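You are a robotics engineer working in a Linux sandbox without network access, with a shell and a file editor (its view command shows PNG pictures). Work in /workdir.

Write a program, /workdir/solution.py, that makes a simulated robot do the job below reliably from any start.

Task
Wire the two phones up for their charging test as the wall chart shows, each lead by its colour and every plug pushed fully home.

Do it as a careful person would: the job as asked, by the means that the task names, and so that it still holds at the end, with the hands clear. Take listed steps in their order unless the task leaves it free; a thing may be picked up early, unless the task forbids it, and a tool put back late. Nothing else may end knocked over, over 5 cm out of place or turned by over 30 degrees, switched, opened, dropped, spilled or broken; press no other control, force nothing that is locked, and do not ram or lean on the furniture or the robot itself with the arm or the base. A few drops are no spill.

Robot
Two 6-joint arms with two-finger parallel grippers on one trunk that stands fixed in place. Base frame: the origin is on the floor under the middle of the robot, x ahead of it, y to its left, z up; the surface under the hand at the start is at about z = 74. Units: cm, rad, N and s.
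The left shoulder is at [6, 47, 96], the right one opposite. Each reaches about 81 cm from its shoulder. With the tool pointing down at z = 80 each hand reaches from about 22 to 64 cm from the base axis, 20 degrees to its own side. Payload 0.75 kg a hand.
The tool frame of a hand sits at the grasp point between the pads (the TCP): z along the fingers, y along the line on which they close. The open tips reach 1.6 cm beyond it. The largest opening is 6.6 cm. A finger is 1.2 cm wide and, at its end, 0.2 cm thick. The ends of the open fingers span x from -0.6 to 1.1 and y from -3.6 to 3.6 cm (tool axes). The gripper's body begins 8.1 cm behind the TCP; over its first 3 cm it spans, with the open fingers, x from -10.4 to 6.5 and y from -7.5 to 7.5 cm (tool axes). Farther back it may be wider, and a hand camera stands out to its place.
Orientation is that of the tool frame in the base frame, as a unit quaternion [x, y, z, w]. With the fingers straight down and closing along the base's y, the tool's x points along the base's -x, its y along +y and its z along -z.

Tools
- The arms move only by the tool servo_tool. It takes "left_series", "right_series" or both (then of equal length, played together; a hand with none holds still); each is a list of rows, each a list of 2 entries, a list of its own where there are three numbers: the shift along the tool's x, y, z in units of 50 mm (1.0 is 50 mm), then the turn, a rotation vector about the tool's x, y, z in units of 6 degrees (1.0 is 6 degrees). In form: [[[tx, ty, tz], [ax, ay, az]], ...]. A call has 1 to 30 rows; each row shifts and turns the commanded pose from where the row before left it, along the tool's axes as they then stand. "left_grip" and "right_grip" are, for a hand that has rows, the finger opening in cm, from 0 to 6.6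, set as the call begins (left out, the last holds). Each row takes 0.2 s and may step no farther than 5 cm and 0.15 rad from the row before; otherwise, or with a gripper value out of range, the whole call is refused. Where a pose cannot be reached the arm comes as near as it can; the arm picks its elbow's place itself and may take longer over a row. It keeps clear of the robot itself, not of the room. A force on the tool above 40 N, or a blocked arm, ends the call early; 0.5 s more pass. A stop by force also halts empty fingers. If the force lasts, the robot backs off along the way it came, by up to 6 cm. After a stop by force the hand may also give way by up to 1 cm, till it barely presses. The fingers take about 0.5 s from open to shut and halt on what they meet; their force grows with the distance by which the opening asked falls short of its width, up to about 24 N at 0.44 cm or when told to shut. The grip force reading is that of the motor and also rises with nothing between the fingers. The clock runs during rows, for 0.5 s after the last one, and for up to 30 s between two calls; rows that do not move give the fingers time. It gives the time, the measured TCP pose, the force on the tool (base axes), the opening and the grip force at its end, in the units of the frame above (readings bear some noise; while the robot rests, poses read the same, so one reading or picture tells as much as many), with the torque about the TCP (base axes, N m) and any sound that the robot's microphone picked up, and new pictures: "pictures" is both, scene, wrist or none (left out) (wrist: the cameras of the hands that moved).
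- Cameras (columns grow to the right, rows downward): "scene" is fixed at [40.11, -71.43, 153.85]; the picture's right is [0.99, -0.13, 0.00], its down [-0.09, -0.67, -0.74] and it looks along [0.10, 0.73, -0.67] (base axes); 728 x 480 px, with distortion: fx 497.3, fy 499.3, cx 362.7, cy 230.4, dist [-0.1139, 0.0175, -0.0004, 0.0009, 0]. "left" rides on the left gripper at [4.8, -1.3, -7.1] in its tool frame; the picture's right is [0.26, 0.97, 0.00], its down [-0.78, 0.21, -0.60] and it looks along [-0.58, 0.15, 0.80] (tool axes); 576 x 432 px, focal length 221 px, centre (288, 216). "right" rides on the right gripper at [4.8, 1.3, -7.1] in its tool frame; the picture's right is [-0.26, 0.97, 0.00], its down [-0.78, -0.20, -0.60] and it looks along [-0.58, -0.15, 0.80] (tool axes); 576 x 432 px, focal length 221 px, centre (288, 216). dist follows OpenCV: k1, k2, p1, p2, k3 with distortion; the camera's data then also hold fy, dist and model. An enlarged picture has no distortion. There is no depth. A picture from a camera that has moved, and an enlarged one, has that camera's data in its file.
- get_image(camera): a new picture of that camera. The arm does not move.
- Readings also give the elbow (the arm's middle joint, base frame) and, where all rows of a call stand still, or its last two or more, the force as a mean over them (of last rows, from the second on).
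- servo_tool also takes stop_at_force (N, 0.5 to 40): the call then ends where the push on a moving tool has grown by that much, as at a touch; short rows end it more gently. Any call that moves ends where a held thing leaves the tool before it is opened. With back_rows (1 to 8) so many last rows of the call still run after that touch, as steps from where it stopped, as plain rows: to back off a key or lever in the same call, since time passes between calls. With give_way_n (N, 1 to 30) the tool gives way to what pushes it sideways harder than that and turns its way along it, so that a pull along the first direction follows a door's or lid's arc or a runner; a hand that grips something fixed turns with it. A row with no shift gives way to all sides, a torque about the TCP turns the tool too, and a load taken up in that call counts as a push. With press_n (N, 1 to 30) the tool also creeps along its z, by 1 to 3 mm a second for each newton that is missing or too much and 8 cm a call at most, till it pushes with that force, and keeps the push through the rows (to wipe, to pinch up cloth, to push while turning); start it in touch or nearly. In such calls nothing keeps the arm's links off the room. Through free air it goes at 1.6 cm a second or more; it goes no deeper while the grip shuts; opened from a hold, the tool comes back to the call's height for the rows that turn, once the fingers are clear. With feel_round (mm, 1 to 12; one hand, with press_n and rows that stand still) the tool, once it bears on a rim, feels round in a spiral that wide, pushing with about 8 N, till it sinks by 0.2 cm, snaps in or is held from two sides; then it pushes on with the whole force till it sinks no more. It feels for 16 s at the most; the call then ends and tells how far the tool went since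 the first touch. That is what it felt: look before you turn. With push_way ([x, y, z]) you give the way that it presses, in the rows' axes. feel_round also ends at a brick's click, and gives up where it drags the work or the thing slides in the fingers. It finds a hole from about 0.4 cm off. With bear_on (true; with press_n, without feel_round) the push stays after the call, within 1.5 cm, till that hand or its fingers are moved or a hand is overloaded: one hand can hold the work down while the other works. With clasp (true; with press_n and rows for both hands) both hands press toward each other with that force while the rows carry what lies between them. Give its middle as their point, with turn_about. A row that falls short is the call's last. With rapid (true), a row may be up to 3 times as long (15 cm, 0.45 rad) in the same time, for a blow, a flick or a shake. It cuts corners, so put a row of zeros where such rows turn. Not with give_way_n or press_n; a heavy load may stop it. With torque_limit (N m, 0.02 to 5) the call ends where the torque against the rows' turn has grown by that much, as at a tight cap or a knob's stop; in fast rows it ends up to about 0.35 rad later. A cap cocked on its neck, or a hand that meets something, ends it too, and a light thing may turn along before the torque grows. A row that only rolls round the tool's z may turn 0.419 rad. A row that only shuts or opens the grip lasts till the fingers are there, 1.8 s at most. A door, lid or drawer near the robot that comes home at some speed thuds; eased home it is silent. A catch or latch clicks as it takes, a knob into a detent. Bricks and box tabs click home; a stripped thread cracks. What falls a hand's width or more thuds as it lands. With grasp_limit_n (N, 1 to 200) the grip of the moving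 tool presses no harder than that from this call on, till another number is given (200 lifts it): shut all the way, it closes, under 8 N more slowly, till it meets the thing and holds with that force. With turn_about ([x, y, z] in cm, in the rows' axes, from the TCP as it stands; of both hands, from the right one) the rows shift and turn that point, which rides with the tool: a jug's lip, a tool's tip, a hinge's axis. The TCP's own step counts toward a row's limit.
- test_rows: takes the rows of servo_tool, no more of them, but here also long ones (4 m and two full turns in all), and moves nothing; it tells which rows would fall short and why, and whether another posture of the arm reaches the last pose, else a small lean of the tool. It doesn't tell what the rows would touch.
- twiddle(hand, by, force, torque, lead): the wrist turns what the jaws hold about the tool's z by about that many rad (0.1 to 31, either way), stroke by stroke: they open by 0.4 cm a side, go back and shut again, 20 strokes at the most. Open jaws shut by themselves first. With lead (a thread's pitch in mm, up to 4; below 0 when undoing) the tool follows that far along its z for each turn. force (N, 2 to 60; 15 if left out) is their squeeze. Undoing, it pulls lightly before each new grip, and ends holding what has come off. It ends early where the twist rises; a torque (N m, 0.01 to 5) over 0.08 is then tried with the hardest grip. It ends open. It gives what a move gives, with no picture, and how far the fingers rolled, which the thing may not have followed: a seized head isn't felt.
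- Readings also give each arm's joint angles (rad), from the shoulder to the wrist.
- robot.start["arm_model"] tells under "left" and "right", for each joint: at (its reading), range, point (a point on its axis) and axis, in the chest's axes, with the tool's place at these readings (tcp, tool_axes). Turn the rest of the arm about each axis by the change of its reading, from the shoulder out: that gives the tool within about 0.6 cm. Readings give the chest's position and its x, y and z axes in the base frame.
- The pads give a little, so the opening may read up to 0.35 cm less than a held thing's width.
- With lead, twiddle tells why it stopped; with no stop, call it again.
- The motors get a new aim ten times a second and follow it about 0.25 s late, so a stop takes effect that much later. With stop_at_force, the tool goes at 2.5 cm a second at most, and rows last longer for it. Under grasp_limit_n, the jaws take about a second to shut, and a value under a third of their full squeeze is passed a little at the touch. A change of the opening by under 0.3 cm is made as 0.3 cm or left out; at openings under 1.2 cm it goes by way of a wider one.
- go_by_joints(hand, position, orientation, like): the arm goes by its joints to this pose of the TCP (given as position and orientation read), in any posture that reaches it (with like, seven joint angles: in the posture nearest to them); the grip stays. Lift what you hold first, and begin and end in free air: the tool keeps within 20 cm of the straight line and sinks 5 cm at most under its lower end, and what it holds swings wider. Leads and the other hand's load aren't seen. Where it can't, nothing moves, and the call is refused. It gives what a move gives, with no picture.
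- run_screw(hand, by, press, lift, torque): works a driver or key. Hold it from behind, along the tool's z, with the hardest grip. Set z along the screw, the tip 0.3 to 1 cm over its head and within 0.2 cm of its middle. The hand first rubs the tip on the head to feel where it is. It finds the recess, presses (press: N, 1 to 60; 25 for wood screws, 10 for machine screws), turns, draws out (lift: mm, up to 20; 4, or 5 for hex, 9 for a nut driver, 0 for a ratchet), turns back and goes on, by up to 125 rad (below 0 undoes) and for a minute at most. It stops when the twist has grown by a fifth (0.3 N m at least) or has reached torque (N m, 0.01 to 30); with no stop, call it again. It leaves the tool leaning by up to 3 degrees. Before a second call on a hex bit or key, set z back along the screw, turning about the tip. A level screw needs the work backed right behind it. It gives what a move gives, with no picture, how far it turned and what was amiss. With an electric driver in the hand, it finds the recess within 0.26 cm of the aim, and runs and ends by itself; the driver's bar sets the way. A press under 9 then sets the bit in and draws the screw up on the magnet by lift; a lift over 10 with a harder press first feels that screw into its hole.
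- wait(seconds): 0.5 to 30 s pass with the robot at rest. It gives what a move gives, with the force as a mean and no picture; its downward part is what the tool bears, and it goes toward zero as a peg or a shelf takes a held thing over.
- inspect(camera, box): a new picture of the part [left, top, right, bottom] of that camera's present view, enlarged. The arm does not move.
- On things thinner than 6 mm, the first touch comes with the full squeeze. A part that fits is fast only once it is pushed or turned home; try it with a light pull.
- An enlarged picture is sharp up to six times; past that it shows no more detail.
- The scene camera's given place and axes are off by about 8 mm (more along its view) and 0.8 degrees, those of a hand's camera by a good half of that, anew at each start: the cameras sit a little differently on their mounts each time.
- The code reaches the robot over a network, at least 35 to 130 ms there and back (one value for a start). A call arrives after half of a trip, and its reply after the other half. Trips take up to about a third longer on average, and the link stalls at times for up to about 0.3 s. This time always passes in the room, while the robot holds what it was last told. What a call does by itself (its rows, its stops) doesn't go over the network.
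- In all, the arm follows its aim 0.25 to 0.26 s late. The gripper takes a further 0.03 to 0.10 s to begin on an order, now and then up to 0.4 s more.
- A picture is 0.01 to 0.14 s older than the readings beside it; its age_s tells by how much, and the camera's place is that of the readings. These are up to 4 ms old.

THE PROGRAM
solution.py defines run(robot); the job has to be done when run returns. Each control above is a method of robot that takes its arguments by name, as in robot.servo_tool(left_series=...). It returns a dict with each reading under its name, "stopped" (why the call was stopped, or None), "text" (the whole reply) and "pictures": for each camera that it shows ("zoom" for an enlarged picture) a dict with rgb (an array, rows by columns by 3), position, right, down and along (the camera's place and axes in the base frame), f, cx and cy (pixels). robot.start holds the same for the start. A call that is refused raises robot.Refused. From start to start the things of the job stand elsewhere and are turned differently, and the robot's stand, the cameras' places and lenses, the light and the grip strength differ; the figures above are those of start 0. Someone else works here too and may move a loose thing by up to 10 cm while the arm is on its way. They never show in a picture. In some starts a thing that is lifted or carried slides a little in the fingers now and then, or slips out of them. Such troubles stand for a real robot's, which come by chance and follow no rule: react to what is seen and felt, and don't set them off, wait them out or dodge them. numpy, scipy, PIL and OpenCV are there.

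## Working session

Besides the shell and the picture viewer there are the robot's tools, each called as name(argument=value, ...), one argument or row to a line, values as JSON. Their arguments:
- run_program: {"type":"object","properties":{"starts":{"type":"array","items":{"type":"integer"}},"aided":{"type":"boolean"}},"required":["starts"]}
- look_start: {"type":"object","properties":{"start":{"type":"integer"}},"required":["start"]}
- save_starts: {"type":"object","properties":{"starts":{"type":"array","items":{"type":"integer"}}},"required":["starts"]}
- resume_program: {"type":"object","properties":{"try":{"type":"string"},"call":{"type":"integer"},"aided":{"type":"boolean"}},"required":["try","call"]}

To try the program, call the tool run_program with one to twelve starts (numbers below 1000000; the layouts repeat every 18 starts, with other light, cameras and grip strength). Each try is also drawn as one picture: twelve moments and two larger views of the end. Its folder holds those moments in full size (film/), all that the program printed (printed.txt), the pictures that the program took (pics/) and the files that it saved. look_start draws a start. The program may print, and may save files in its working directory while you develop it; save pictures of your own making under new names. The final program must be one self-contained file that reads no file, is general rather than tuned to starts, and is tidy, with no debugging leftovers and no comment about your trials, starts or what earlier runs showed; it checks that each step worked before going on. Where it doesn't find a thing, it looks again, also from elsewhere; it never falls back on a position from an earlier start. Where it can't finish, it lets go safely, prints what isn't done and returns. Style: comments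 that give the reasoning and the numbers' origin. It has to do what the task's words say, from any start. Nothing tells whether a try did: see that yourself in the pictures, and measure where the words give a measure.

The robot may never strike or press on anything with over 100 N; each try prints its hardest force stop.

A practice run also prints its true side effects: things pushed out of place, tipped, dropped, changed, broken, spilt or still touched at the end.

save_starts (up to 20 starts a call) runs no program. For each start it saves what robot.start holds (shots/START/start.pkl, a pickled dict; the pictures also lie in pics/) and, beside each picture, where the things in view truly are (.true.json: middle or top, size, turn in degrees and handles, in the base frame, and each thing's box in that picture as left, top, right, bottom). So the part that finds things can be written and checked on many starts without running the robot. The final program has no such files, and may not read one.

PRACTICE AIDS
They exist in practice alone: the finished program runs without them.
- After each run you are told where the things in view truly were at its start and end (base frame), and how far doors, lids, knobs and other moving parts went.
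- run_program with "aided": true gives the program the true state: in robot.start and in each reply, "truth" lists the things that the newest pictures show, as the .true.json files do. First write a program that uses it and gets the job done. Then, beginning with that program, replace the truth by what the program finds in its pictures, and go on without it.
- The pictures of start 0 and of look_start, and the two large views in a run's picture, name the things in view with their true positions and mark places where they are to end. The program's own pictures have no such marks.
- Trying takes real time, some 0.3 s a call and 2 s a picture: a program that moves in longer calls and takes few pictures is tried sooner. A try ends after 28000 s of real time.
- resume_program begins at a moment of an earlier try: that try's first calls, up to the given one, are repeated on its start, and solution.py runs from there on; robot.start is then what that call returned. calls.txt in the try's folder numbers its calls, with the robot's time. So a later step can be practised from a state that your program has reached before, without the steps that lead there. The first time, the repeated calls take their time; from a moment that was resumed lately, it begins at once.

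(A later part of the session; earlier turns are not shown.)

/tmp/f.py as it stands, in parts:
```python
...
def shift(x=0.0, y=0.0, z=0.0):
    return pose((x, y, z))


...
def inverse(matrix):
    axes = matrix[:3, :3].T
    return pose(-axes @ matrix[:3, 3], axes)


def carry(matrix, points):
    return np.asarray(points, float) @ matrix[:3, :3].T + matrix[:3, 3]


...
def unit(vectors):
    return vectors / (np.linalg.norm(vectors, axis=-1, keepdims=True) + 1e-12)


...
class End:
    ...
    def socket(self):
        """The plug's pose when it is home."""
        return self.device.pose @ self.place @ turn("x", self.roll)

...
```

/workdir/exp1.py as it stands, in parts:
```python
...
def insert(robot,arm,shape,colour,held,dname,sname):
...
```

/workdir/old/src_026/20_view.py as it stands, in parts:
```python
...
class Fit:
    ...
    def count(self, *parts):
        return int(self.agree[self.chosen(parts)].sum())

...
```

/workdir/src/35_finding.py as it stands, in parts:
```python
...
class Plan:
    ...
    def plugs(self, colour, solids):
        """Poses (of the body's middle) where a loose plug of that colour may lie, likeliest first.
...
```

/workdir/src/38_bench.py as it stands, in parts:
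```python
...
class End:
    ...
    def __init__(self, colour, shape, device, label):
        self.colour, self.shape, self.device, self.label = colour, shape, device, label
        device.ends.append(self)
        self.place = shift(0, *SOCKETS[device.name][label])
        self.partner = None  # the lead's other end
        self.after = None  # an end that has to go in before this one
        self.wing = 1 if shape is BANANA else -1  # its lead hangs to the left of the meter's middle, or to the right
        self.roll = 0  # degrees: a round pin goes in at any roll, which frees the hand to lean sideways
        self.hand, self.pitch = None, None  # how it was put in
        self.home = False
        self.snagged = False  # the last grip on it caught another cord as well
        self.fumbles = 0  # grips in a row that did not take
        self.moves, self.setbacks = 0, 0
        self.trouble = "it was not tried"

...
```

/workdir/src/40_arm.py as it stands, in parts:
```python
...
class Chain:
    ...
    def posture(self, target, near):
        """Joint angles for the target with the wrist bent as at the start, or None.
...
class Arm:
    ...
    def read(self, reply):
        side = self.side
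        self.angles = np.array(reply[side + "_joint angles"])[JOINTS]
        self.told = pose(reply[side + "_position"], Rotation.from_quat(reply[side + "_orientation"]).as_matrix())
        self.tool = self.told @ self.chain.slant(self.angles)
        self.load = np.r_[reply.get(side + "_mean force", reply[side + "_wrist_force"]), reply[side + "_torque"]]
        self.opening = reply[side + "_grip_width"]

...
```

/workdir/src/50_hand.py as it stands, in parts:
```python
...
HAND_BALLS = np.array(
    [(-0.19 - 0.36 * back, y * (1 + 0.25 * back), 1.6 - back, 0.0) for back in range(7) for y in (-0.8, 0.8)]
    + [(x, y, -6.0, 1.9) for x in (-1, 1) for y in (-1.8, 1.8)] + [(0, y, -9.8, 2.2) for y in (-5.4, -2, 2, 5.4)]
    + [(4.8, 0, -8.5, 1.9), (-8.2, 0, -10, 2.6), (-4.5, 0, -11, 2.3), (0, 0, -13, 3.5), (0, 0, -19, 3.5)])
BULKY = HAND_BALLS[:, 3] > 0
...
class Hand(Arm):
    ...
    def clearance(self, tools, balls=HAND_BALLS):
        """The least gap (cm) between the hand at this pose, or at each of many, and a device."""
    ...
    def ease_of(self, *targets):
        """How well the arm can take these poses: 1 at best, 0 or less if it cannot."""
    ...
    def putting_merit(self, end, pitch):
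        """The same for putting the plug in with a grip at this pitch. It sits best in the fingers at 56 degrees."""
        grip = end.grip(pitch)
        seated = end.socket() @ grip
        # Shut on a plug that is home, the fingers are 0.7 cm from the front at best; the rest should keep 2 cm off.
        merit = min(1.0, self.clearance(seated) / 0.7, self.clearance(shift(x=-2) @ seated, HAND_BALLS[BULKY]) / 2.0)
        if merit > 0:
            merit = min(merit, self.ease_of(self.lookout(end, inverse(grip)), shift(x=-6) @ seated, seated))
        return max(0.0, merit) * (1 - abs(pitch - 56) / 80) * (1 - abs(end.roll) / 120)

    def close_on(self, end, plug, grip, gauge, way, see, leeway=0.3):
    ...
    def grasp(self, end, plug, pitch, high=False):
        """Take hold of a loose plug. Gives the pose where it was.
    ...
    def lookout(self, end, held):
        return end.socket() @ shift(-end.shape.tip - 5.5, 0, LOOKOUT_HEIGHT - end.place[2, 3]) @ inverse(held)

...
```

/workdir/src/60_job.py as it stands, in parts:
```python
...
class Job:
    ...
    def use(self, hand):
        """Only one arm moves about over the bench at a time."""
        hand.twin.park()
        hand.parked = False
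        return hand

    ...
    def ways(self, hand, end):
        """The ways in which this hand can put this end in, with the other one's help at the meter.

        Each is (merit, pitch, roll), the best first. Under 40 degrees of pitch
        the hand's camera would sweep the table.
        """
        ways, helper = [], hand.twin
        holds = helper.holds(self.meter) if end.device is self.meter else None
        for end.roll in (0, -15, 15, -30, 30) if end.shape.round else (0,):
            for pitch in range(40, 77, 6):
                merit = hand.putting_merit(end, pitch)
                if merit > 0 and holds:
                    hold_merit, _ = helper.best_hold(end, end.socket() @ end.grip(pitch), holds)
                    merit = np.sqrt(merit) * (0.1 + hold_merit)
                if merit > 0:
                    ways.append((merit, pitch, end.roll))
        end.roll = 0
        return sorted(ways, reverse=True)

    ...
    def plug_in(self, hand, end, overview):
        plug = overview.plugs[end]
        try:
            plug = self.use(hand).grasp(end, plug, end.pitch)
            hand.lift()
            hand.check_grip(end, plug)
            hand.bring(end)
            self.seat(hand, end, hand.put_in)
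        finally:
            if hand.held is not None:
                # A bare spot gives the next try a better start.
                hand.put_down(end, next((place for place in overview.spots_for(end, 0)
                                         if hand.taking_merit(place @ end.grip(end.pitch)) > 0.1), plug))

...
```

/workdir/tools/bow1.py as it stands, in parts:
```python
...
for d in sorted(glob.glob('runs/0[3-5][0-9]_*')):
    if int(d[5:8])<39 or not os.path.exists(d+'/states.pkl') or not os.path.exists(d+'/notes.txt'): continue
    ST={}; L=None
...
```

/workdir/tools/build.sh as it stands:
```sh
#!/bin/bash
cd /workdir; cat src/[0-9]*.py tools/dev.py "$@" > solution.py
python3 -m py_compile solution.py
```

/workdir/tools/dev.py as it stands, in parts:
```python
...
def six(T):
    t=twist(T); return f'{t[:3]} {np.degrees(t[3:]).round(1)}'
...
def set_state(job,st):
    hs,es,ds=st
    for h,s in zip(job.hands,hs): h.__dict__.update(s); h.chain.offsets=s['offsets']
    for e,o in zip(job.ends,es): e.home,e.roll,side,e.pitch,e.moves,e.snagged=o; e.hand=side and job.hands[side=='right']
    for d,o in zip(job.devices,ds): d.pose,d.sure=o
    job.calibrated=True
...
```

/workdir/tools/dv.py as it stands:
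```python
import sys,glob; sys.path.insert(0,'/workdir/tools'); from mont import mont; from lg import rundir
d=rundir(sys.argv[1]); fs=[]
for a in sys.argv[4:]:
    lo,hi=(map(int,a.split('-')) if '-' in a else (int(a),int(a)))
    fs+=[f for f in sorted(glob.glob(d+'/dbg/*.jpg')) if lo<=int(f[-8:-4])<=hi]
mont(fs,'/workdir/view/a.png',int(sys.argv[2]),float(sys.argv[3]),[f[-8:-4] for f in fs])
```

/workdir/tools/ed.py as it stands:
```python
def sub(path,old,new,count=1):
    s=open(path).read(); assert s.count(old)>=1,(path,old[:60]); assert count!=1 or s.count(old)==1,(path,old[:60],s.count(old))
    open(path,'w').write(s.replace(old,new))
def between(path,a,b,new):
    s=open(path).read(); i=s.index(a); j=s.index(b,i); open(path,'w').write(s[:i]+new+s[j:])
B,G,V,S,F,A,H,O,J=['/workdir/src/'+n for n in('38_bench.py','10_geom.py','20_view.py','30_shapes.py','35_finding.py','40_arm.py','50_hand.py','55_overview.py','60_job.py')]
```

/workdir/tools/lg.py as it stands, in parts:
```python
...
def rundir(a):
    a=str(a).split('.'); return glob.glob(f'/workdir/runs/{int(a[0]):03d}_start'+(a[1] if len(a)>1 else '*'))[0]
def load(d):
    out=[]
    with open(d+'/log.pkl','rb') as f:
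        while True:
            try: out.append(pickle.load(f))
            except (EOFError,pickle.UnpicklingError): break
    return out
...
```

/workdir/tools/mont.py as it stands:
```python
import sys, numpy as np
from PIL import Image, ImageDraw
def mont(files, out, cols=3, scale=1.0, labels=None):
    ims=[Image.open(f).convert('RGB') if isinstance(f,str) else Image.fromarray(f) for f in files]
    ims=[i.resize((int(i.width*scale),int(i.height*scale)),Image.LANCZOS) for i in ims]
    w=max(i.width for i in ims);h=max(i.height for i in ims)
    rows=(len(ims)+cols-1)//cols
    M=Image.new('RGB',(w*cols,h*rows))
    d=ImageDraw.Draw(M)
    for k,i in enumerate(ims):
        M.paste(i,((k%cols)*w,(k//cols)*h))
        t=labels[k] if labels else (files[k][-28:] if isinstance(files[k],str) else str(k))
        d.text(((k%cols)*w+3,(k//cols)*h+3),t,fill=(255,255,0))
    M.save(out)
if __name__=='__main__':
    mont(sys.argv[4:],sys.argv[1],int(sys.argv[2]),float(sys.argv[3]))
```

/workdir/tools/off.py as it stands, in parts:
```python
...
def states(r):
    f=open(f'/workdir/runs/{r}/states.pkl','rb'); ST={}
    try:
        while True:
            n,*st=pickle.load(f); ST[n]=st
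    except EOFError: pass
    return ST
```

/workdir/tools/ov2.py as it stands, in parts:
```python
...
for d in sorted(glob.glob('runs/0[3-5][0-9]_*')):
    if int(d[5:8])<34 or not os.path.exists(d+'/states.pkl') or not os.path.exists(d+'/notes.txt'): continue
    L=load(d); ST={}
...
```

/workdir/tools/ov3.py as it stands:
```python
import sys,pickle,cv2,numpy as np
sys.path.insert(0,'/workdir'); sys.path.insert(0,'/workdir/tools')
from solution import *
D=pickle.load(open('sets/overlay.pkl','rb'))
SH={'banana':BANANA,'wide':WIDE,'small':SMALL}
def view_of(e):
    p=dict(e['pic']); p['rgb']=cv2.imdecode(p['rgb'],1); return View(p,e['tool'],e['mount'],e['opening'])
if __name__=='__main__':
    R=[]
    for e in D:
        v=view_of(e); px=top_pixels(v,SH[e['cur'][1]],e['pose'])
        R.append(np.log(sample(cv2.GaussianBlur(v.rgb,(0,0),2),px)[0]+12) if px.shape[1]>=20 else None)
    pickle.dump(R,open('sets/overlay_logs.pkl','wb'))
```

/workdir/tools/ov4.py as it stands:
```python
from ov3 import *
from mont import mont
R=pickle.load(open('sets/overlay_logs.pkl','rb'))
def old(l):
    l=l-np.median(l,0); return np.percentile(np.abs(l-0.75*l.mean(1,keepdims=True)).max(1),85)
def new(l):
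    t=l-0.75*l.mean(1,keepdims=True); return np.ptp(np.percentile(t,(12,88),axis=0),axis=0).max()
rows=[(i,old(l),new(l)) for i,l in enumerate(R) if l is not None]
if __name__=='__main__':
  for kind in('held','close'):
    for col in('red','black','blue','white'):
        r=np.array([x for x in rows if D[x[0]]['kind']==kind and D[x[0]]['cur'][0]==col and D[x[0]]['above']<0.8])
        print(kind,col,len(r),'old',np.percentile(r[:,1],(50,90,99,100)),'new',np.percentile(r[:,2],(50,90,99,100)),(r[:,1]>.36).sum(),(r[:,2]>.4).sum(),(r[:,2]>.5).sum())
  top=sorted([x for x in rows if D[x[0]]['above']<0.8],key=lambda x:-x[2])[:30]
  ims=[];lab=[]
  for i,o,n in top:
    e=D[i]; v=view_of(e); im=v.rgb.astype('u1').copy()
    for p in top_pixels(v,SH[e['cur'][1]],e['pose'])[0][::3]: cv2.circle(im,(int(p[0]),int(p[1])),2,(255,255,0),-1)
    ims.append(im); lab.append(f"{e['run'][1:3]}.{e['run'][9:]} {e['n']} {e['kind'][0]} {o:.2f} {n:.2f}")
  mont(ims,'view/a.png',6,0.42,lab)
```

```bash
cd /workdir && awk '($1>=270 && $1<=370) || ($1>=653 && $1<=886)' runs/057_start12606/notes.txt | grep -E "SWEEP|MISS|push|held change|lost" | sed 's/  */ /g' | cut -c1-130; python3 tools/lg.py 57.12606 4 0.55 494-504
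```

```text
292 L SWEEP 0 [-0.61 -0.79] [ 0.35 -0.01 -0.39] [-4.4 0.54 0.02]
292 L MISS 
299 L held change [ 0.05 0. -0.08] [-0.1 1.5 -0.1] 0.74 17 0.98
305 L SWEEP 0.1 [-0.63 -0.78] [0.52 0.2 0. ] [-6.18 1.83 1.59]
307 L push 7 [ 0.54 0.19 -0.11] [-6.8 -0.44 1.36] slid 0.0
309 L push 10 [ 0.55 0.18 -0.11] [-12. 0.81 1.76] slid 0.02
311 L held change [-0. 0. -0.01] [-0. 0. 0.] 0.74 20 0.98
311 L push 11.5 [ 0.57 0.17 -0.16] [-10.88 -0.13 1.17] slid 0.01
311 L MISS 
315 L held change [-0.09 0. -0.01] [-0. 0.3 0.3] 0.69 24 0.98
318 L held change [ 0.01 -0. 0. ] [-0. -0. 0.] 0.74 20 0.98
322 L held change [ 0.01 0. -0. ] [-0. 0. 0.] 0.74 20 0.98
322 L SWEEP -0.1 [-0.64 -0.77] [0.48 0.05 0.08] [-6.69 1.41 2.47]
324 L push 7 [0.49 0.05 0.05] [-7.12 -0.29 1.41] slid 0.02
326 L push 10 [0.52 0.03 0.01] [-10.11 -0.11 1.67] slid 0.03
328 L held change [ 0. 0. -0.] [-0. -0. -0.] 0.74 20 0.98
328 L push 11.5 [0.53 0.04 0. ] [-10.6 -0.02 1.42] slid 0.02
328 L MISS 
332 L held change [-0.06 -0.01 0.02] [-0.1 -0.4 -0. ] 0.71 24 0.98
337 L held change [ 0. 0. -0.] [-0. 0. -0.] 0.74 20 0.98
339 L held change [ 0.01 0. -0. ] [-0. -0. 0.] 0.74 20 0.98
339 L SWEEP 0.19 [-0.63 -0.77] [ 0.49 0.22 -0.12] [-6.11 1.31 2.23]
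341 L push 7 [ 0.49 0.18 -0.2 ] [-6.2 -0.68 0.8 ] slid 0.0
343 L push 10 [ 0.49 0.19 -0.2 ] [-11.13 0.1 1.46] slid 0.02
345 L held change [ 0.01 0. -0. ] [-0. 0. 0.] 0.7 19 0.98
345 L push 11.5 [ 0.51 0.17 -0.23] [-10.14 -0.47 1.64] slid 0.01
345 L MISS 
349 L held change [-0.03 -0. -0. ] [0. 0.1 0.1] 0.69 25 0.98
352 L held change [ 0.01 0. -0.01] [ 0. 0.1 -0. ] 0.74 25 0.98
354 L held change [0.01 0. 0. ] [-0. -0. -0.] 0.74 25 0.98
356 L SWEEP -0.19 [-0.64 -0.77] [ 0.5 -0.15 0.12] [-6.25 1.59 1.66]
358 L held change [-0.01 0.01 -0. ] [-0. 0.1 -0.1] 0.72 26 0.98
358 L push 7 [ 0.5 -0.11 0. ] [-7.3 -0.08 2.53] slid 0.01
360 L held change [ 0.02 0. -0. ] [-0. -0. 0.] 0.67 24 0.98
360 L push 10 [ 0.54 -0.12 -0.05] [-10.93 0.53 1.36] slid 0.01
362 L held change [ 0.01 0. -0.01] [-0. 0. 0.] 0.69 25 0.98
362 L push 11.5 [ 0.58 -0.13 -0.06] [-12.21 0.34 1.47] slid 0.0
362 L MISS 
663 L held change [ 0.15 0.03 -0.13] [-0.9 2.6 -0.2] 1.0 25 0.98
668 L held change [-0.21 -0.01 0. ] [-0.5 1.3 0.8] 0.92 24 0.98
677 L SWEEP 0 [-0.61 -0.79] [ 0.43 0.08 -0.19] [-4.6 1.24 0.28]
679 L push 7 [ 0.57 0.1 -0.18] [-6.85 -0.77 3.19] slid 0.03
681 L push 10 [ 0.71 0.12 -0.18] [-4.5 -2.66 -1.29] slid 0.02
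683 L push 11.5 [ 0.84 0.11 -0.18] [-7.15 -1.41 -0.69] slid 0.03
685 L push 13 [ 0.89 0.08 -0.17] [-11.37 -0.93 1.5 ] slid 0.03
687 L push 14 [ 0.92 0.07 -0.16] [-13.03 -0.6 1.39] slid 0.03
689 L push 15 [ 0.91 0.08 -0.12] [-14.2 -0.23 1.92] slid 0.05
691 L push 16 [ 0.93 0.07 -0.16] [-16.2 -0.52 2.2 ] slid 0.06
693 L push 17 [ 0.98 0.07 -0.23] [-14.2 -0.75 1.57] slid 0.06
695 L push 18.5 [ 1.01 0.08 -0.15] [-18.5 -0.27 1.19] slid 0.05
697 L push 20 [ 1.02 0.1 -0.16] [-18.46 -1.29 0.9 ] slid 0.06
699 L push 22 [ 1.06 0.11 -0.16] [-20.76 -0.52 1.57] slid 0.07
699 L MISS 
710 L SWEEP 0.1 [-0.63 -0.77] [ 0.41 0.12 -0.19] [-2.42 -0.17 -1.01]
712 L push 7 [ 0.53 0.13 -0.16] [-5.17 -1.04 1.57] slid 0.02
714 L push 10 [ 0.65 0.14 -0.17] [-4.67 -2.17 -2.31] slid 0.03
716 L push 11.5 [ 0.87 0.13 -0.15] [-5.55 -1.69 -2.01] slid 0.01
718 L push 13 [ 0.9 0.14 -0.17] [-11.39 -0.79 0.45] slid 0.04
720 L push 14 [ 0.94 0.12 -0.14] [-11.1 -1.8 0.4] slid 0.04
722 L push 15 [ 0.99 0.09 -0.12] [-14.83 -0.67 1.94] slid 0.03
724 L push 16 [ 1. 0.11 -0.15] [-15.93 -0.18 2.03] slid 0.05
726 L push 17 [ 1. 0.14 -0.14] [-17.19 -0.48 1.73] slid 0.06
728 L push 18.5 [ 1.04 0.13 -0.16] [-14.56 -1.57 1.04] slid 0.05
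730 L push 20 [ 1.12 0.12 -0.16] [-19.62 -0.37 0.5 ] slid 0.04
732 L push 22 [ 1.16 0.1 -0.16] [-22.6 0.16 2.77] slid 0.04
732 L MISS 
737 L held change [-0.06 0.02 -0.11] [0.2 3. 0.8] 1.0 26 0.98
744 L SWEEP -0.1 [-0.63 -0.77] [ 0.07 -0.18 -0.17] [-11.71 2.53 3.92]
744 L MISS 
755 L SWEEP 0.19 [-0.63 -0.78] [ 0.43 0.2 -0.24] [-3.18 0.91 0.55]
757 L push 7 [ 0.53 0.2 -0.24] [-6.69 -0.5 1.76] slid 0.02
759 L push 10 [ 0.7 0.25 -0.2 ] [-7.04 -1.13 0.51] slid -0.0
761 L push 11.5 [ 0.74 0.19 -0.19] [-5.92 -1.64 -1.36] slid 0.03
763 L push 13 [ 0.81 0.2 -0.18] [-8.95 -1.72 -1.41] slid 0.04
765 L push 14 [ 0.87 0.18 -0.17] [-13.53 -0.67 1.69] slid 0.05
767 L push 15 [ 0.91 0.2 -0.16] [-14.98 0.07 2.12] slid 0.04
769 L push 16 [ 0.96 0.2 -0.18] [-14.36 -0.54 1.55] slid 0.04
771 L push 17 [ 1.05 0.18 -0.2 ] [-15.32 -0.87 1.17] slid 0.02
773 L push 18.5 [ 1.06 0.2 -0.2 ] [-17.96 -0.72 1.95] slid 0.03
775 L push 20 [ 1.09 0.18 -0.19] [-19.48 -0.1 1.18] slid 0.03
777 L push 22 [ 1.1 0.15 -0.13] [-19.4 -0.8 0.85] slid 0.06
777 L MISS 
789 L SWEEP -0.19 [-0.63 -0.78] [ 0.11 -0.25 -0.1 ] [-10.43 2.04 3.8 ]
789 L MISS 
819 L held change [ 0.31 -0.01 -0.18] [-0.3 3.4 -0.3] 0.96 24 1.0
831 L SWEEP 0 [-0.61 -0.79] [ 0.25 0.07 -0.24] [-4.37 1.29 -0.36]
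833 L push 7 [ 0.45 0.04 -0.17] [-8.79 0.8 -0.53] slid -0.02
835 L push 10 [ 0.55 0.04 -0.21] [-7.5 -0.92 0.27] slid -0.02
837 L push 11.5 [ 0.67 0.03 -0.15] [-8.11 -1.26 0.37] slid -0.01
839 L push 13 [ 0.74 0.05 -0.19] [-10.68 -1.47 1.19] slid -0.01
841 L push 14 [ 0.7 0.02 -0.16] [-13.48 -0.12 2.24] slid 0.01
843 L push 15 [ 0.75 0.02 -0.16] [-11.53 -0.68 -0.53] slid 0.01
845 L push 16 [ 0.79 0.03 -0.16] [-16.29 -0.6 2.06] slid 0.01
847 L push 17 [ 0.8 0.03 -0.15] [-13.59 -1.68 -0.09] slid 0.01
849 L push 18.5 [ 0.83 0.02 -0.08] [-17.74 0.04 1.51] slid 0.02
851 L push 20 [ 0.89 -0.02 -0.09] [-18.59 -0.6 1.23] slid 0.01
853 L push 22 [ 0.96 0.02 -0.07] [-21.14 -0.99 1.83] slid 0.01
853 L MISS 
857 L held change [ 0.21 0.03 -0.15] [ 0.1 2. -0. ] 0.91 21 0.98
862 L held change [-0.11 0. 0.12] [ 0. -2.1 0.2] 1.0 17 0.98
866 L SWEEP 0.1 [-0.63 -0.78] [ 0.46 0.04 -0.04] [-2.02 -0.26 -0.16]
868 L push 7 [ 0.69 0.04 -0.12] [-4.96 -0.61 0.59] slid 0.01
870 L push 10 [ 1. 0.05 -0.06] [-1.28 -3.01 -3.65] slid 0.0
872 L push 11.5 [ 1.09 0.03 -0.13] [-6.92 -1.77 -0.68] slid 0.02
874 L push 13 [ 1.18 0.04 -0.13] [-12.05 -1.16 2.1 ] slid 0.04
876 L push 14 [ 1.21 0. -0.12] [-14.31 0.38 1.59] slid 0.04
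878 L push 15 [ 1.24 0.03 -0.16] [-12.68 -1.02 0.94] slid 0.03
880 L push 16 [ 1.26 0.02 -0.16] [-16.08 0.23 2.19] slid 0.03
882 L push 17 [ 1.29 0.02 -0.17] [-13.18 -1.58 -0.62] slid 0.04
884 L push 18.5 [ 1.4 0.02 -0.19] [-14.1 -1.21 -1.04] slid 0.03
885 L push 20 [ 1.4 0.02 -0.19] [-13.72 -1.92 -1.12] True
```

View /workdir/view/a.png

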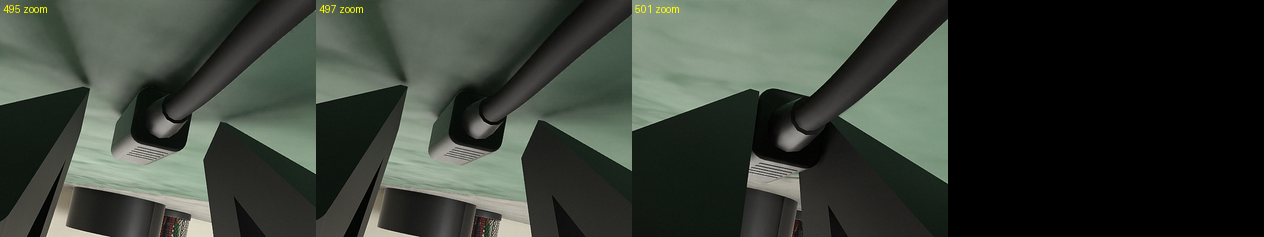

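```bash
cd /workdir && cat > tools/miss1.py <<'E'
import glob,re,collections,os
T=collections.defaultdict(list)
for d in sorted(glob.glob('runs/0[3-5][0-9]_*')):
    if int(d[5:8])<39 or not os.path.exists(d+'/notes.txt'): continue
    cur=None
    for l in open(d+'/notes.txt'):
        m=re.match(r'(\d+) [LR] PLAN (\w+) (\w+).*into (\w+).* (left|right) (\d+) (-?\d+) ',l)
        if m: cur=dict(k=(m[2] if m[3]=='banana' else m[3],int(m[6])),miss=0,run=d[6:8]+'.'+d[14:],dev=m[4],sw=0,hand=m[5],F=0); T[cur['k']].append(cur)
        elif cur and ' MISS' in l: cur['miss']+=1
        elif cur and ' SWEEP' in l: cur['sw']+=1
        elif cur and ' push ' in l and l.strip().endswith('True'): cur['F']=float(l.split()[3])
        elif cur and 'SEATED' in l: cur=None
for k in sorted(T):
    v=[c for c in T[k] if c['sw']]
    if v: print(k,len(v),'misses',sum(c['miss'] for c in v),'with any',sum(c['miss']>0 for c in v),'F>17',sum(c['F']>17 for c in v),[(c['run'],c['dev'][0],c['hand'][0],c['miss']) for c in v if c['miss']>1])
E
python3 tools/miss1.py; for d in runs/0[3-5]*_start*; do s=${d##*start}; if [ $((s%18)) = 6 ] && [ -f $d/notes.txt ]; then echo $d $(grep "PLAN black.*supply" $d/notes.txt | sed 's/.*MINUS//'); fi; done
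```

```text
('black', 40) 8 misses 11 with any 3 F>17 1 [('57.12606', 's', 'l', 5), ('57.12606', 's', 'l', 5)]
('black', 46) 18 misses 0 with any 0 F>17 0 []
('black', 52) 78 misses 0 with any 0 F>17 4 []
('black', 58) 43 misses 0 with any 0 F>17 1 []
('black', 64) 8 misses 0 with any 0 F>17 0 []
('black', 70) 12 misses 0 with any 0 F>17 0 []
('black', 76) 5 misses 0 with any 0 F>17 0 []
('red', 40) 16 misses 0 with any 0 F>17 0 []
('red', 46) 36 misses 1 with any 1 F>17 1 []
('red', 52) 77 misses 1 with any 1 F>17 0 []
('red', 58) 18 misses 0 with any 0 F>17 0 []
('red', 64) 17 misses 0 with any 0 F>17 0 []
('red', 70) 4 misses 0 with any 0 F>17 0 []
('small', 40) 6 misses 0 with any 0 F>17 0 []
('small', 46) 23 misses 1 with any 1 F>17 0 []
('small', 52) 17 misses 0 with any 0 F>17 0 []
('small', 58) 100 misses 1 with any 1 F>17 0 []
('small', 64) 3 misses 1 with any 1 F>17 0 []
('small', 70) 13 misses 1 with any 1 F>17 1 []
('small', 76) 13 misses 0 with any 0 F>17 0 []
('wide', 40) 35 misses 2 with any 2 F>17 0 []
('wide', 46) 51 misses 0 with any 0 F>17 0 []
('wide', 52) 58 misses 7 with any 4 F>17 0 [('44.2703', 'm', 'l', 2), ('56.10815', 'm', 'r', 3)]
('wide', 58) 15 misses 5 with any 1 F>17 0 [('39.518', 'm', 'l', 5)]
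('wide', 64) 2 misses 0 with any 0 F>17 0 []
('wide', 70) 7 misses 0 with any 0 F>17 0 []
('wide', 76) 3 misses 0 with any 0 F>17 0 []
runs/030_start6 0.8 left 40 0 0.8 0.8 left 40 0 0.8 0.8 left 40 0 0.8 0.8 left 40 0 0.8 0.8 left 40 0 0.8
runs/032_start6 0.8 left 40 0 0.8
runs/035_start6 0.8 left 40 0 0.8
runs/036_start24 0.8 left 40 0 0.8
runs/036_start42 0.8 left 40 0 0.8
runs/036_start6 0.8 left 40 0 0.8
runs/043_start1806 0.8 left 40 0 0.8
runs/044_start2706 0.8 left 40 0 0.8
runs/057_start12606 0.8 left 40 0 0.8 0.8 left 40 0 0.8 0.8 left 40 0 0.8 0.8 left 40 0 0.8
```

```bash
cd /workdir && python3 tools/dv.py 57.12606 4 0.55 283-311 668-699; cat > tools/ways1.py <<'E'
import sys,pickle,numpy as np
sys.path.insert(0,'/workdir'); sys.path.insert(0,'/workdir/tools')
from lg import *; import solution as S; from solution import *
d=rundir(sys.argv[1]); L=load(d); first=L[0][3]
for p in first['pictures'].values(): p['rgb']=cv2.imdecode(p['rgb'],1)
class R: start=first
job=Job(R); f=open(d+'/states.pkl','rb')
while True:
    n,*st=pickle.load(f)
    if n==int(sys.argv[2]): break
set_state(job,st); h=job.hands[0]; end=job.ends[int(sys.argv[3])]; end.roll=0
print(end,[six(x.pose) for x in job.devices],np.degrees(h.chain.offsets))
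for pitch in range(40,77,6):
    grip=end.grip(pitch); seated=end.socket()@grip
    print(pitch,h.clearance(seated),h.clearance(shift(x=-2)@seated,HAND_BALLS[BULKY]),[(round(h.ease_of(t),2),h.chain.posture(t,h.ready)) for t in (h.lookout(end,inverse(grip)),seated)],h.putting_merit(end,pitch))
print(job.ways(h,end)[:8])
E
python3 tools/ways1.py 57.12606 269 2
```

```text
black banana plug into supply MINUS ['[57.26 19.78 74.  ] [ 0.   0.  -2.9]', '[50.76  0.61 74.  ] [ 0.   0.  -0.1]', '[ 49.61 -24.87  74.  ] [0.  0.  0.2]'] [ 0.59 -0.47  0.36 -1.36  0.65  1.2 ]
40 1.1947753918571948 4.990898764564037 [(1.0, array([ 0.71,  0.36,  2.1 , -1.67,  0.49,  2.15])), (1.0, array([ 0.6 ,  0.67,  1.84, -1.89,  0.43,  2.3 ]))] 0.8
46 0.9392411649872665 3.7207577705891013 [(1.0, array([ 0.68,  0.35,  2.04, -1.33,  0.43,  1.8 ])), (np.float64(0.84), array([ 0.58,  0.65,  1.79, -1.52,  0.35,  1.93]))] 0.7383626983091042
52 0.7094171883604872 2.482773458862899 [(1.0, array([ 0.65,  0.35,  1.97, -0.96,  0.43,  1.42])), (np.float64(0.81), array([ 0.56,  0.65,  1.72, -1.05,  0.34,  1.44]))] 0.7710078146818841
58 0.4838688218269427 1.3273704793629912 [(1.0, array([ 0.62,  0.36,  1.89, -0.63,  0.49,  1.08])), (1.0, array([ 0.54,  0.66,  1.64, -0.64,  0.41,  1.03]))] 0.6470931086894582
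64 0.21258383523625346 0.37237199564882273 [(1.0, array([ 0.6 ,  0.39,  1.81, -0.4 ,  0.59,  0.85])), (1.0, array([ 0.52,  0.69,  1.55, -0.38,  0.53,  0.77]))] 0.16756739804197024
70 -0.1782247118189617 -0.1782247118189617 [(1.0, array([ 0.57,  0.42,  1.72, -0.24,  0.71,  0.69])), (1.0, array([ 0.5 ,  0.72,  1.44, -0.22,  0.66,  0.6 ]))] 0.0
76 -0.7221109527134275 -0.7221109527134275 [(1.0, array([ 0.55,  0.46,  1.62, -0.13,  0.84,  0.58])), (1.0, array([ 0.48,  0.77,  1.33, -0.12,  0.82,  0.5 ]))] 0.0
[(0.8, 40, 0), (np.float64(0.7710078146818841), 52, 0), (0.765625, 46, 15), (np.float64(0.7383626983091042), 46, 0), (0.7000000000000001, 40, 15), (np.float64(0.6619778299851564), 52, 15), (0.65625, 46, 30), (np.float64(0.6470931086894582), 58, 0)]
```

View /workdir/view/a.png

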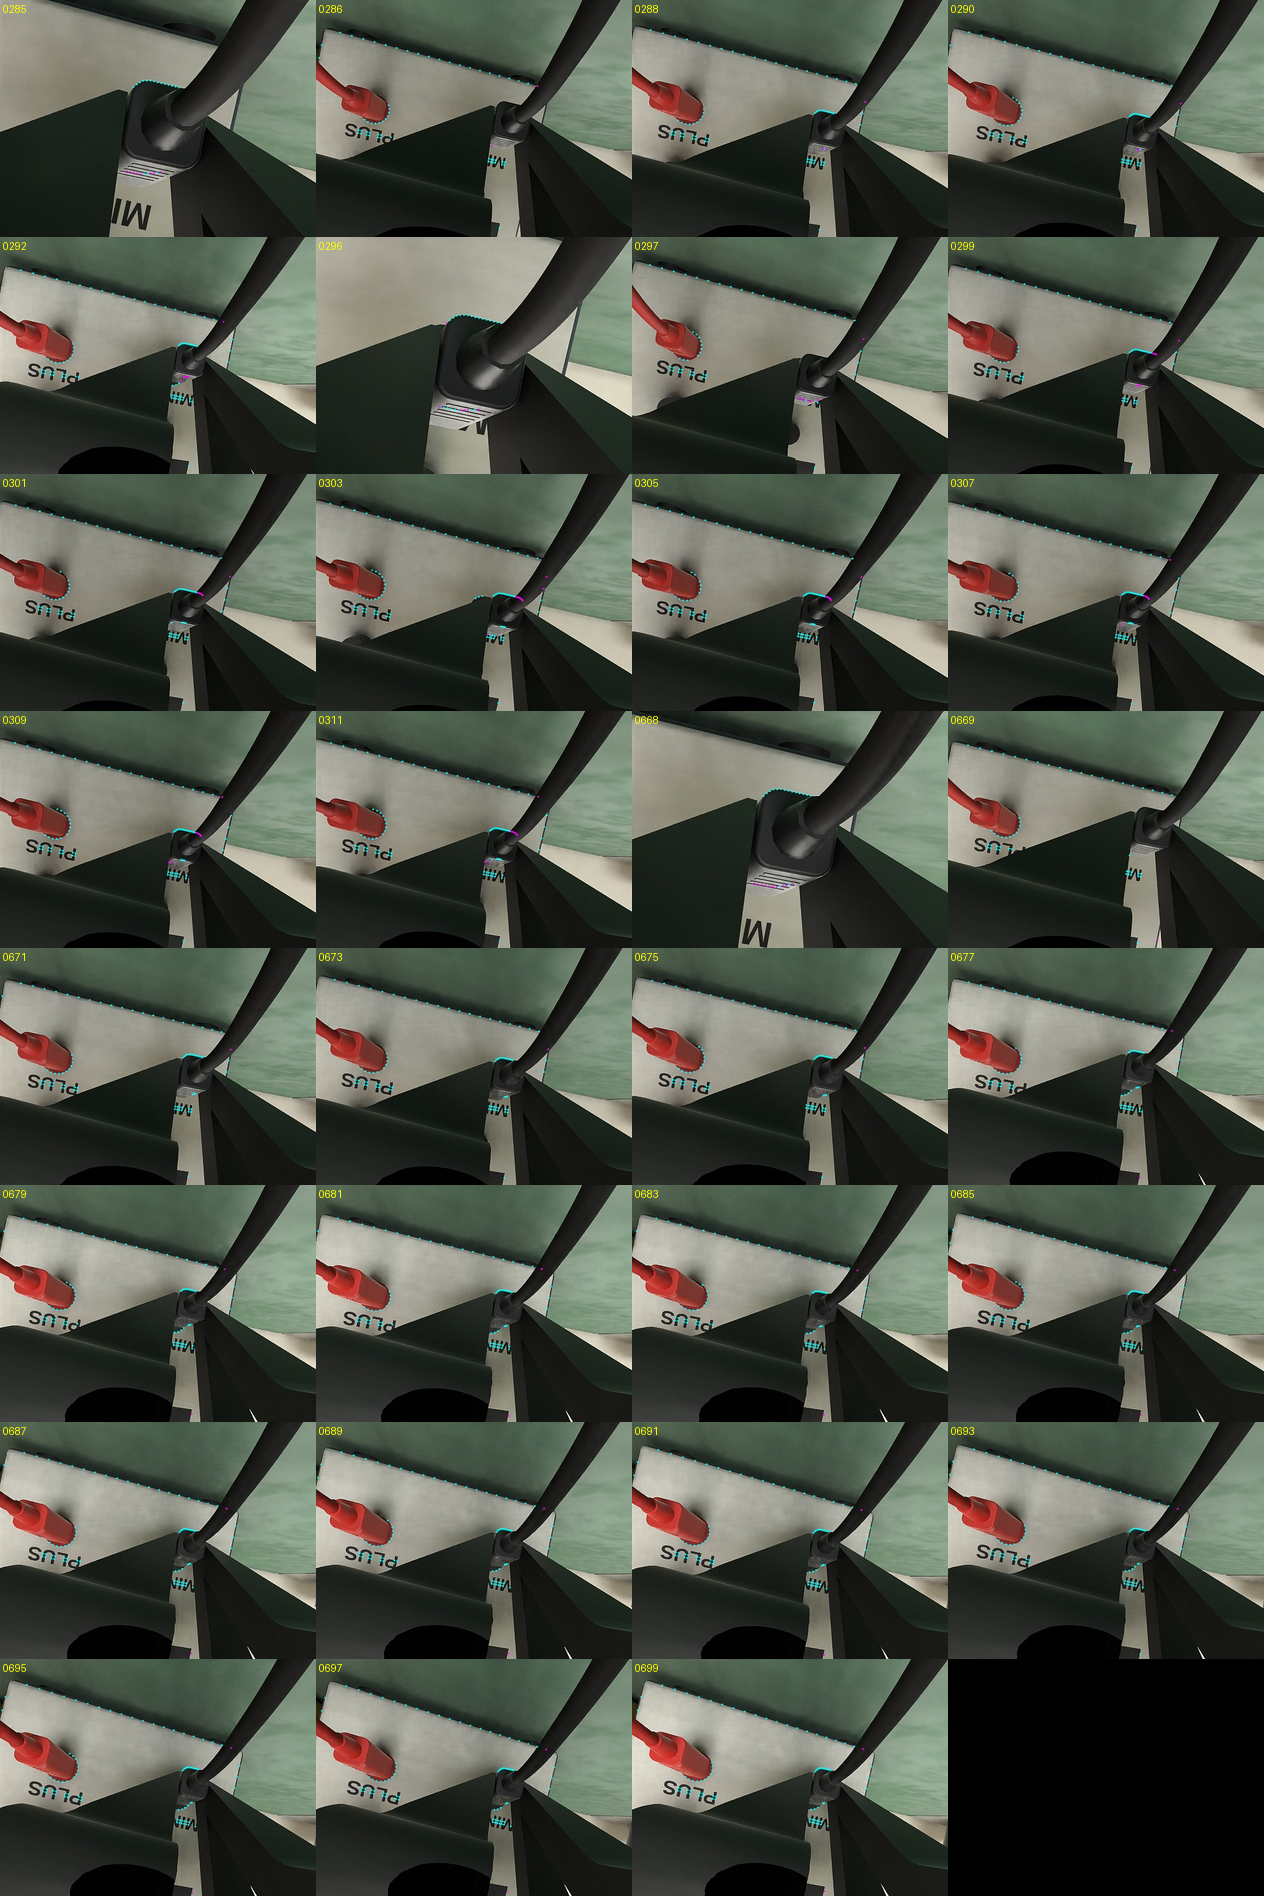

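```bash
cd /workdir && sed -i 's/if int(d\[5:8\])<34 or/if int(d[5:8])<34 or d[5:8] in("055","056") or/' tools/ov2.py && python3 tools/ov2.py && python3 tools/ov3.py && cat > tools/ov9.py <<'E'
from ov4 import *
E=[]
for e,l in zip(D,R):
    if l is not None and e['kind']=='held' and e['opening']<SH[e['cur'][1]].width+0.2:
        t=l-0.75*l.mean(1,keepdims=True); lo,hi=np.percentile(t,(12,88),axis=0)
        e['rel']=(hi-lo).max()/(0.32+0.2*np.ptp(lo+hi)/2); e['old']=old(l)
        eye=carry(inverse(e['pose']),(e['tool']@e['mount'])[:3,3]); e['ang']=np.degrees(np.arcsin(unit(eye-(-1.4,0,0.5))[2])); e['eye']=eye
        e['pitch']=np.degrees(np.arcsin(-(inverse(e['pose'])@e['tool'])[2,2])); E.append(e)
for e in sorted(E,key=lambda e:-e['rel'])[:14]: print(e['run'],e['n'],e['cur'][0],'rel %.2f old %.2f angle %.0f pitch %.0f'%(e['rel'],e['old'],e['ang'],e['pitch']),e['eye'])
for lo,hi in((0,10),(10,15),(15,20),(20,25),(25,30),(30,60)):
    v=[e for e in E if lo<=e['ang']<hi]
    if v: print(lo,hi,len(v),np.percentile([e['pitch'] for e in v],(5,95)),np.percentile([e['rel'] for e in v],(50,90,98)))
E
python3 tools/ov9.py
```

```text
4987
034_start133 466 blue rel 1.45 old 0.37 angle 37 pitch 69 [-8.67  0.73  6.1 ]
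034_start1003 438 blue rel 1.26 old 0.35 angle 34 pitch 64 [-9.09  1.43  5.86]
042_start604 391 white rel 1.23 old 0.10 angle 29 pitch 57 [-9.74  0.86  5.07]
057_start12606 501 black rel 1.04 old 0.20 angle -2 pitch 28 [-11.19  -1.7    0.19]
034_start318 497 blue rel 0.99 old 0.25 angle 33 pitch 65 [-7.82  1.12  4.8 ]
050_start5412 184 blue rel 0.98 old 0.27 angle 16 pitch 46 [-10.36   1.64   3.14]
057_start12607 303 blue rel 0.94 old 0.39 angle 16 pitch 46 [-10.34   1.46   3.06]
042_start520 544 red rel 0.93 old 0.31 angle 12 pitch 47 [-9.78 -1.05  2.37]
050_start9002 342 red rel 0.91 old 0.28 angle 28 pitch 59 [-10.11  -1.49   5.18]
057_start12607 195 red rel 0.90 old 0.46 angle 18 pitch 47 [-11.14  -1.15   3.75]
057_start12602 495 red rel 0.90 old 0.25 angle 28 pitch 58 [-9.19 -0.96  4.73]
044_start2706 172 red rel 0.83 old 0.23 angle 14 pitch 46 [-11.23  -1.86   3.01]
036_start42 177 red rel 0.83 old 0.30 angle 9 pitch 41 [-11.86  -1.27   2.07]
034_start1003 314 blue rel 0.83 old 0.22 angle 19 pitch 47 [-10.09   1.49   3.57]
0 10 67 [35.96 41.22] [0.25 0.47 0.67]
10 15 102 [39.5  46.93] [0.3  0.45 0.64]
15 20 193 [45.54 52.61] [0.3  0.56 0.78]
20 25 279 [51.28 57.46] [0.3  0.48 0.58]
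25 30 198 [56.13 59.91] [0.25 0.46 0.76]
30 60 160 [58.19 76.79] [0.3  0.47 0.75]
```

```bash
cd /workdir && cat > /tmp/e4.py <<'E'
exec(open('tools/ed.py').read())
sub(H,'''        return max(0.0, merit) * (1 - abs(pitch - 56) / 80) * (1 - abs(end.roll) / 120)
''','''        if end.colour == "black" and pitch < 46:
            # Seen at so grazing an angle, its top can glare as bright as the front behind it.
            merit *= 0.7
        return max(0.0, merit) * (1 - abs(pitch - 56) / 80) * (1 - abs(end.roll) / 120)
''')
sub(J,'''                if merit > 0:
                    ways.append((merit, pitch, end.roll))
''','''                if merit > 0:
                    # What did not work with one grip may with another.
                    ways.append((merit * 0.8 ** end.tried.count(pitch), pitch, end.roll))
''')
sub(J,'''        plug = overview.plugs[end]
        try:
            plug = self.use(hand).grasp(end, plug, end.pitch)
''','''        plug = overview.plugs[end]
        end.tried.append(end.pitch)
        try:
            plug = self.use(hand).grasp(end, plug, end.pitch)
''')
sub(B,'''        self.home = False
''','''        self.tried = []  # the pitch of each try at that
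        self.home = False
''')
E
python3 /tmp/e4.py; bash tools/build.sh; python3 tools/ways1.py 57.12606 269 2 | tail -1; awk '$1>=270 && $1<=400' runs/057_start10815/notes.txt | grep -E "PLAN|ASIDE|DRAW|SETBACK|OPTIONS|True$" | grep -v loose | sed 's/  */ /g' | cut -c1-150; python3 tools/lg.py 57.10809 4 0.55 419-432 463-470; ls runs/057_start10809/film
```

```text
[(np.float64(0.7710078146818841), 52, 0), (0.765625, 46, 15), (np.float64(0.7383626983091042), 46, 0), (np.float64(0.6619778299851564), 52, 15), (0.65625, 46, 30), (np.float64(0.6470931086894582), 58, 0), (0.5599999999999999, 40, 0), (0.48999999999999994, 40, 15)]
277 R OPTIONS [('white', 'meter', 2)]
277 L ASIDE black banana plug into meter MINUS [41.44 3.6 74.55] [ 0. 0. -55.1] [42. -1. 74.55] [0. 0. 0.4] 64 False
299 L OPTIONS [('red', 'supply', 2), ('black', 'meter', 1)]
307 R OPTIONS [('white', 'meter', 2)]
307 L ASIDE red banana plug into supply PLUS [34.77 8.31 74.55] [ 0. 0. 55.6] [35. 14. 74.55] [ 0. 0. -1.6] 82 True
323 L SETBACK red banana plug into supply PLUS the fingers have missed the plug
335 L OPTIONS [('red', 'supply', 0), ('black', 'meter', 1)]
342 R OPTIONS [('white', 'meter', 2)]
342 L PLAN red banana plug into supply PLUS 0.66 left 52 0 0.76
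374 L push 14 [ 1.34 -0.02 -0.03] [-4.94 -8.93 -1.59] True
383 L OPTIONS [('black', 'meter', 2)]
390 R OPTIONS [('white', 'meter', 2)]
390 L DRAW black banana plug into meter MINUS [36.66 -1.45 74.55] [ 0. 0. -81.] [-9.2 0. 1.21] [ 0. 146. 0.] [np.float32(0.0), np.float32(0.31186783),
00_0s.png
01_35s.png
02_60s.png
03_102s.png
04_145s.png
05_186s.png
06_260s.png
07_325s.png
08_451s.png
09_625s.png
10_694s.png
11_763s.png
```

View /workdir/view/a.png

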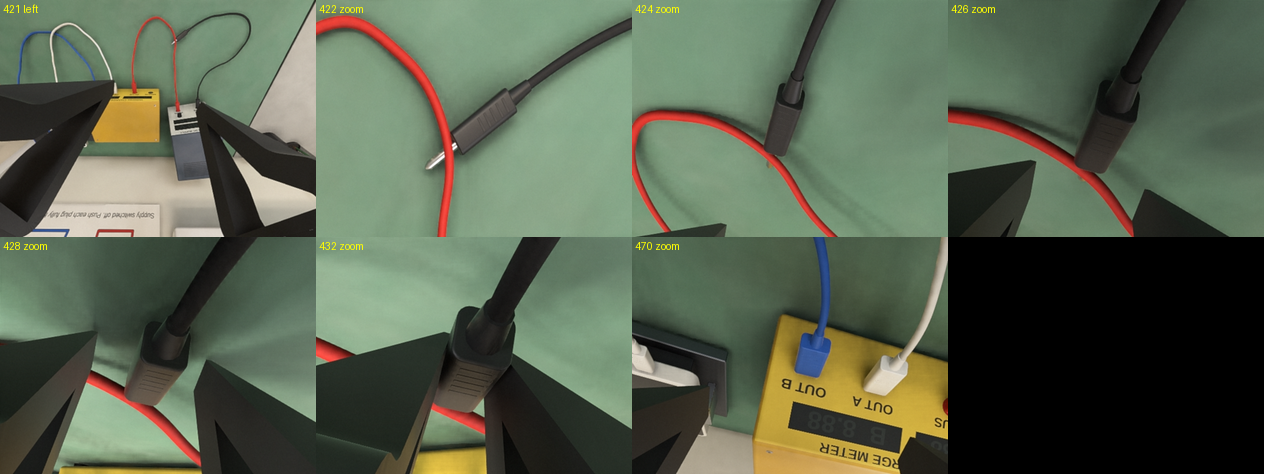

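```bash
cd /workdir && ls && wc -l src/*.py solution.py && cat tools/build.sh tools/final.sh && cat tools/sm.sh
```

```text
__pycache__
exp1.py
exp10.py
exp11.py
exp3.py
exp4.py
exp5.py
exp6.py
exp7.py
exp8.py
exp9.py
old
pics
runs
sets
shots
solution.py
src
start0
tools
view
   115 src/10_geom.py
   251 src/20_view.py
   192 src/30_shapes.py
   172 src/35_finding.py
   184 src/38_bench.py
   304 src/40_arm.py
   583 src/50_hand.py
   218 src/55_overview.py
   338 src/60_job.py
  2459 solution.py
  4816 total
#!/bin/bash
cd /workdir; cat src/[0-9]*.py tools/dev.py "$@" > solution.py
python3 -m py_compile solution.py
#!/bin/bash
cd /workdir; python3 - ${1:-solution.py} <<'PY'
import glob, re, sys
parts = ["".join(l for l in open(p) if not l.rstrip().endswith("#dev")).strip("\n") for p in sorted(glob.glob("src/[0-9]*.py"))]
open(sys.argv[1], "w").write(re.sub(r"\n{4,}", "\n\n\n", "\n\n\n".join(parts)) + "\n")
PY
python3 -m py_compile ${1:-solution.py}; python3 tools/lint.py ${1:-solution.py}
#!/bin/bash
# sm.sh RUN START [pattern]: short summary of a try
grep -E "${3:-PLAN|ASIDE|SETBACK|\[[0-9]+\] \[.(stop|heard: [^s])|lost|opening|True$}" /workdir/runs/$(printf %03d $1)_start$2/notes.txt | grep -v loose | sed -e "s/banana plug into//; s/USB plug into//; s/'//g; s/  */ /g" | cut -c1-130
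```

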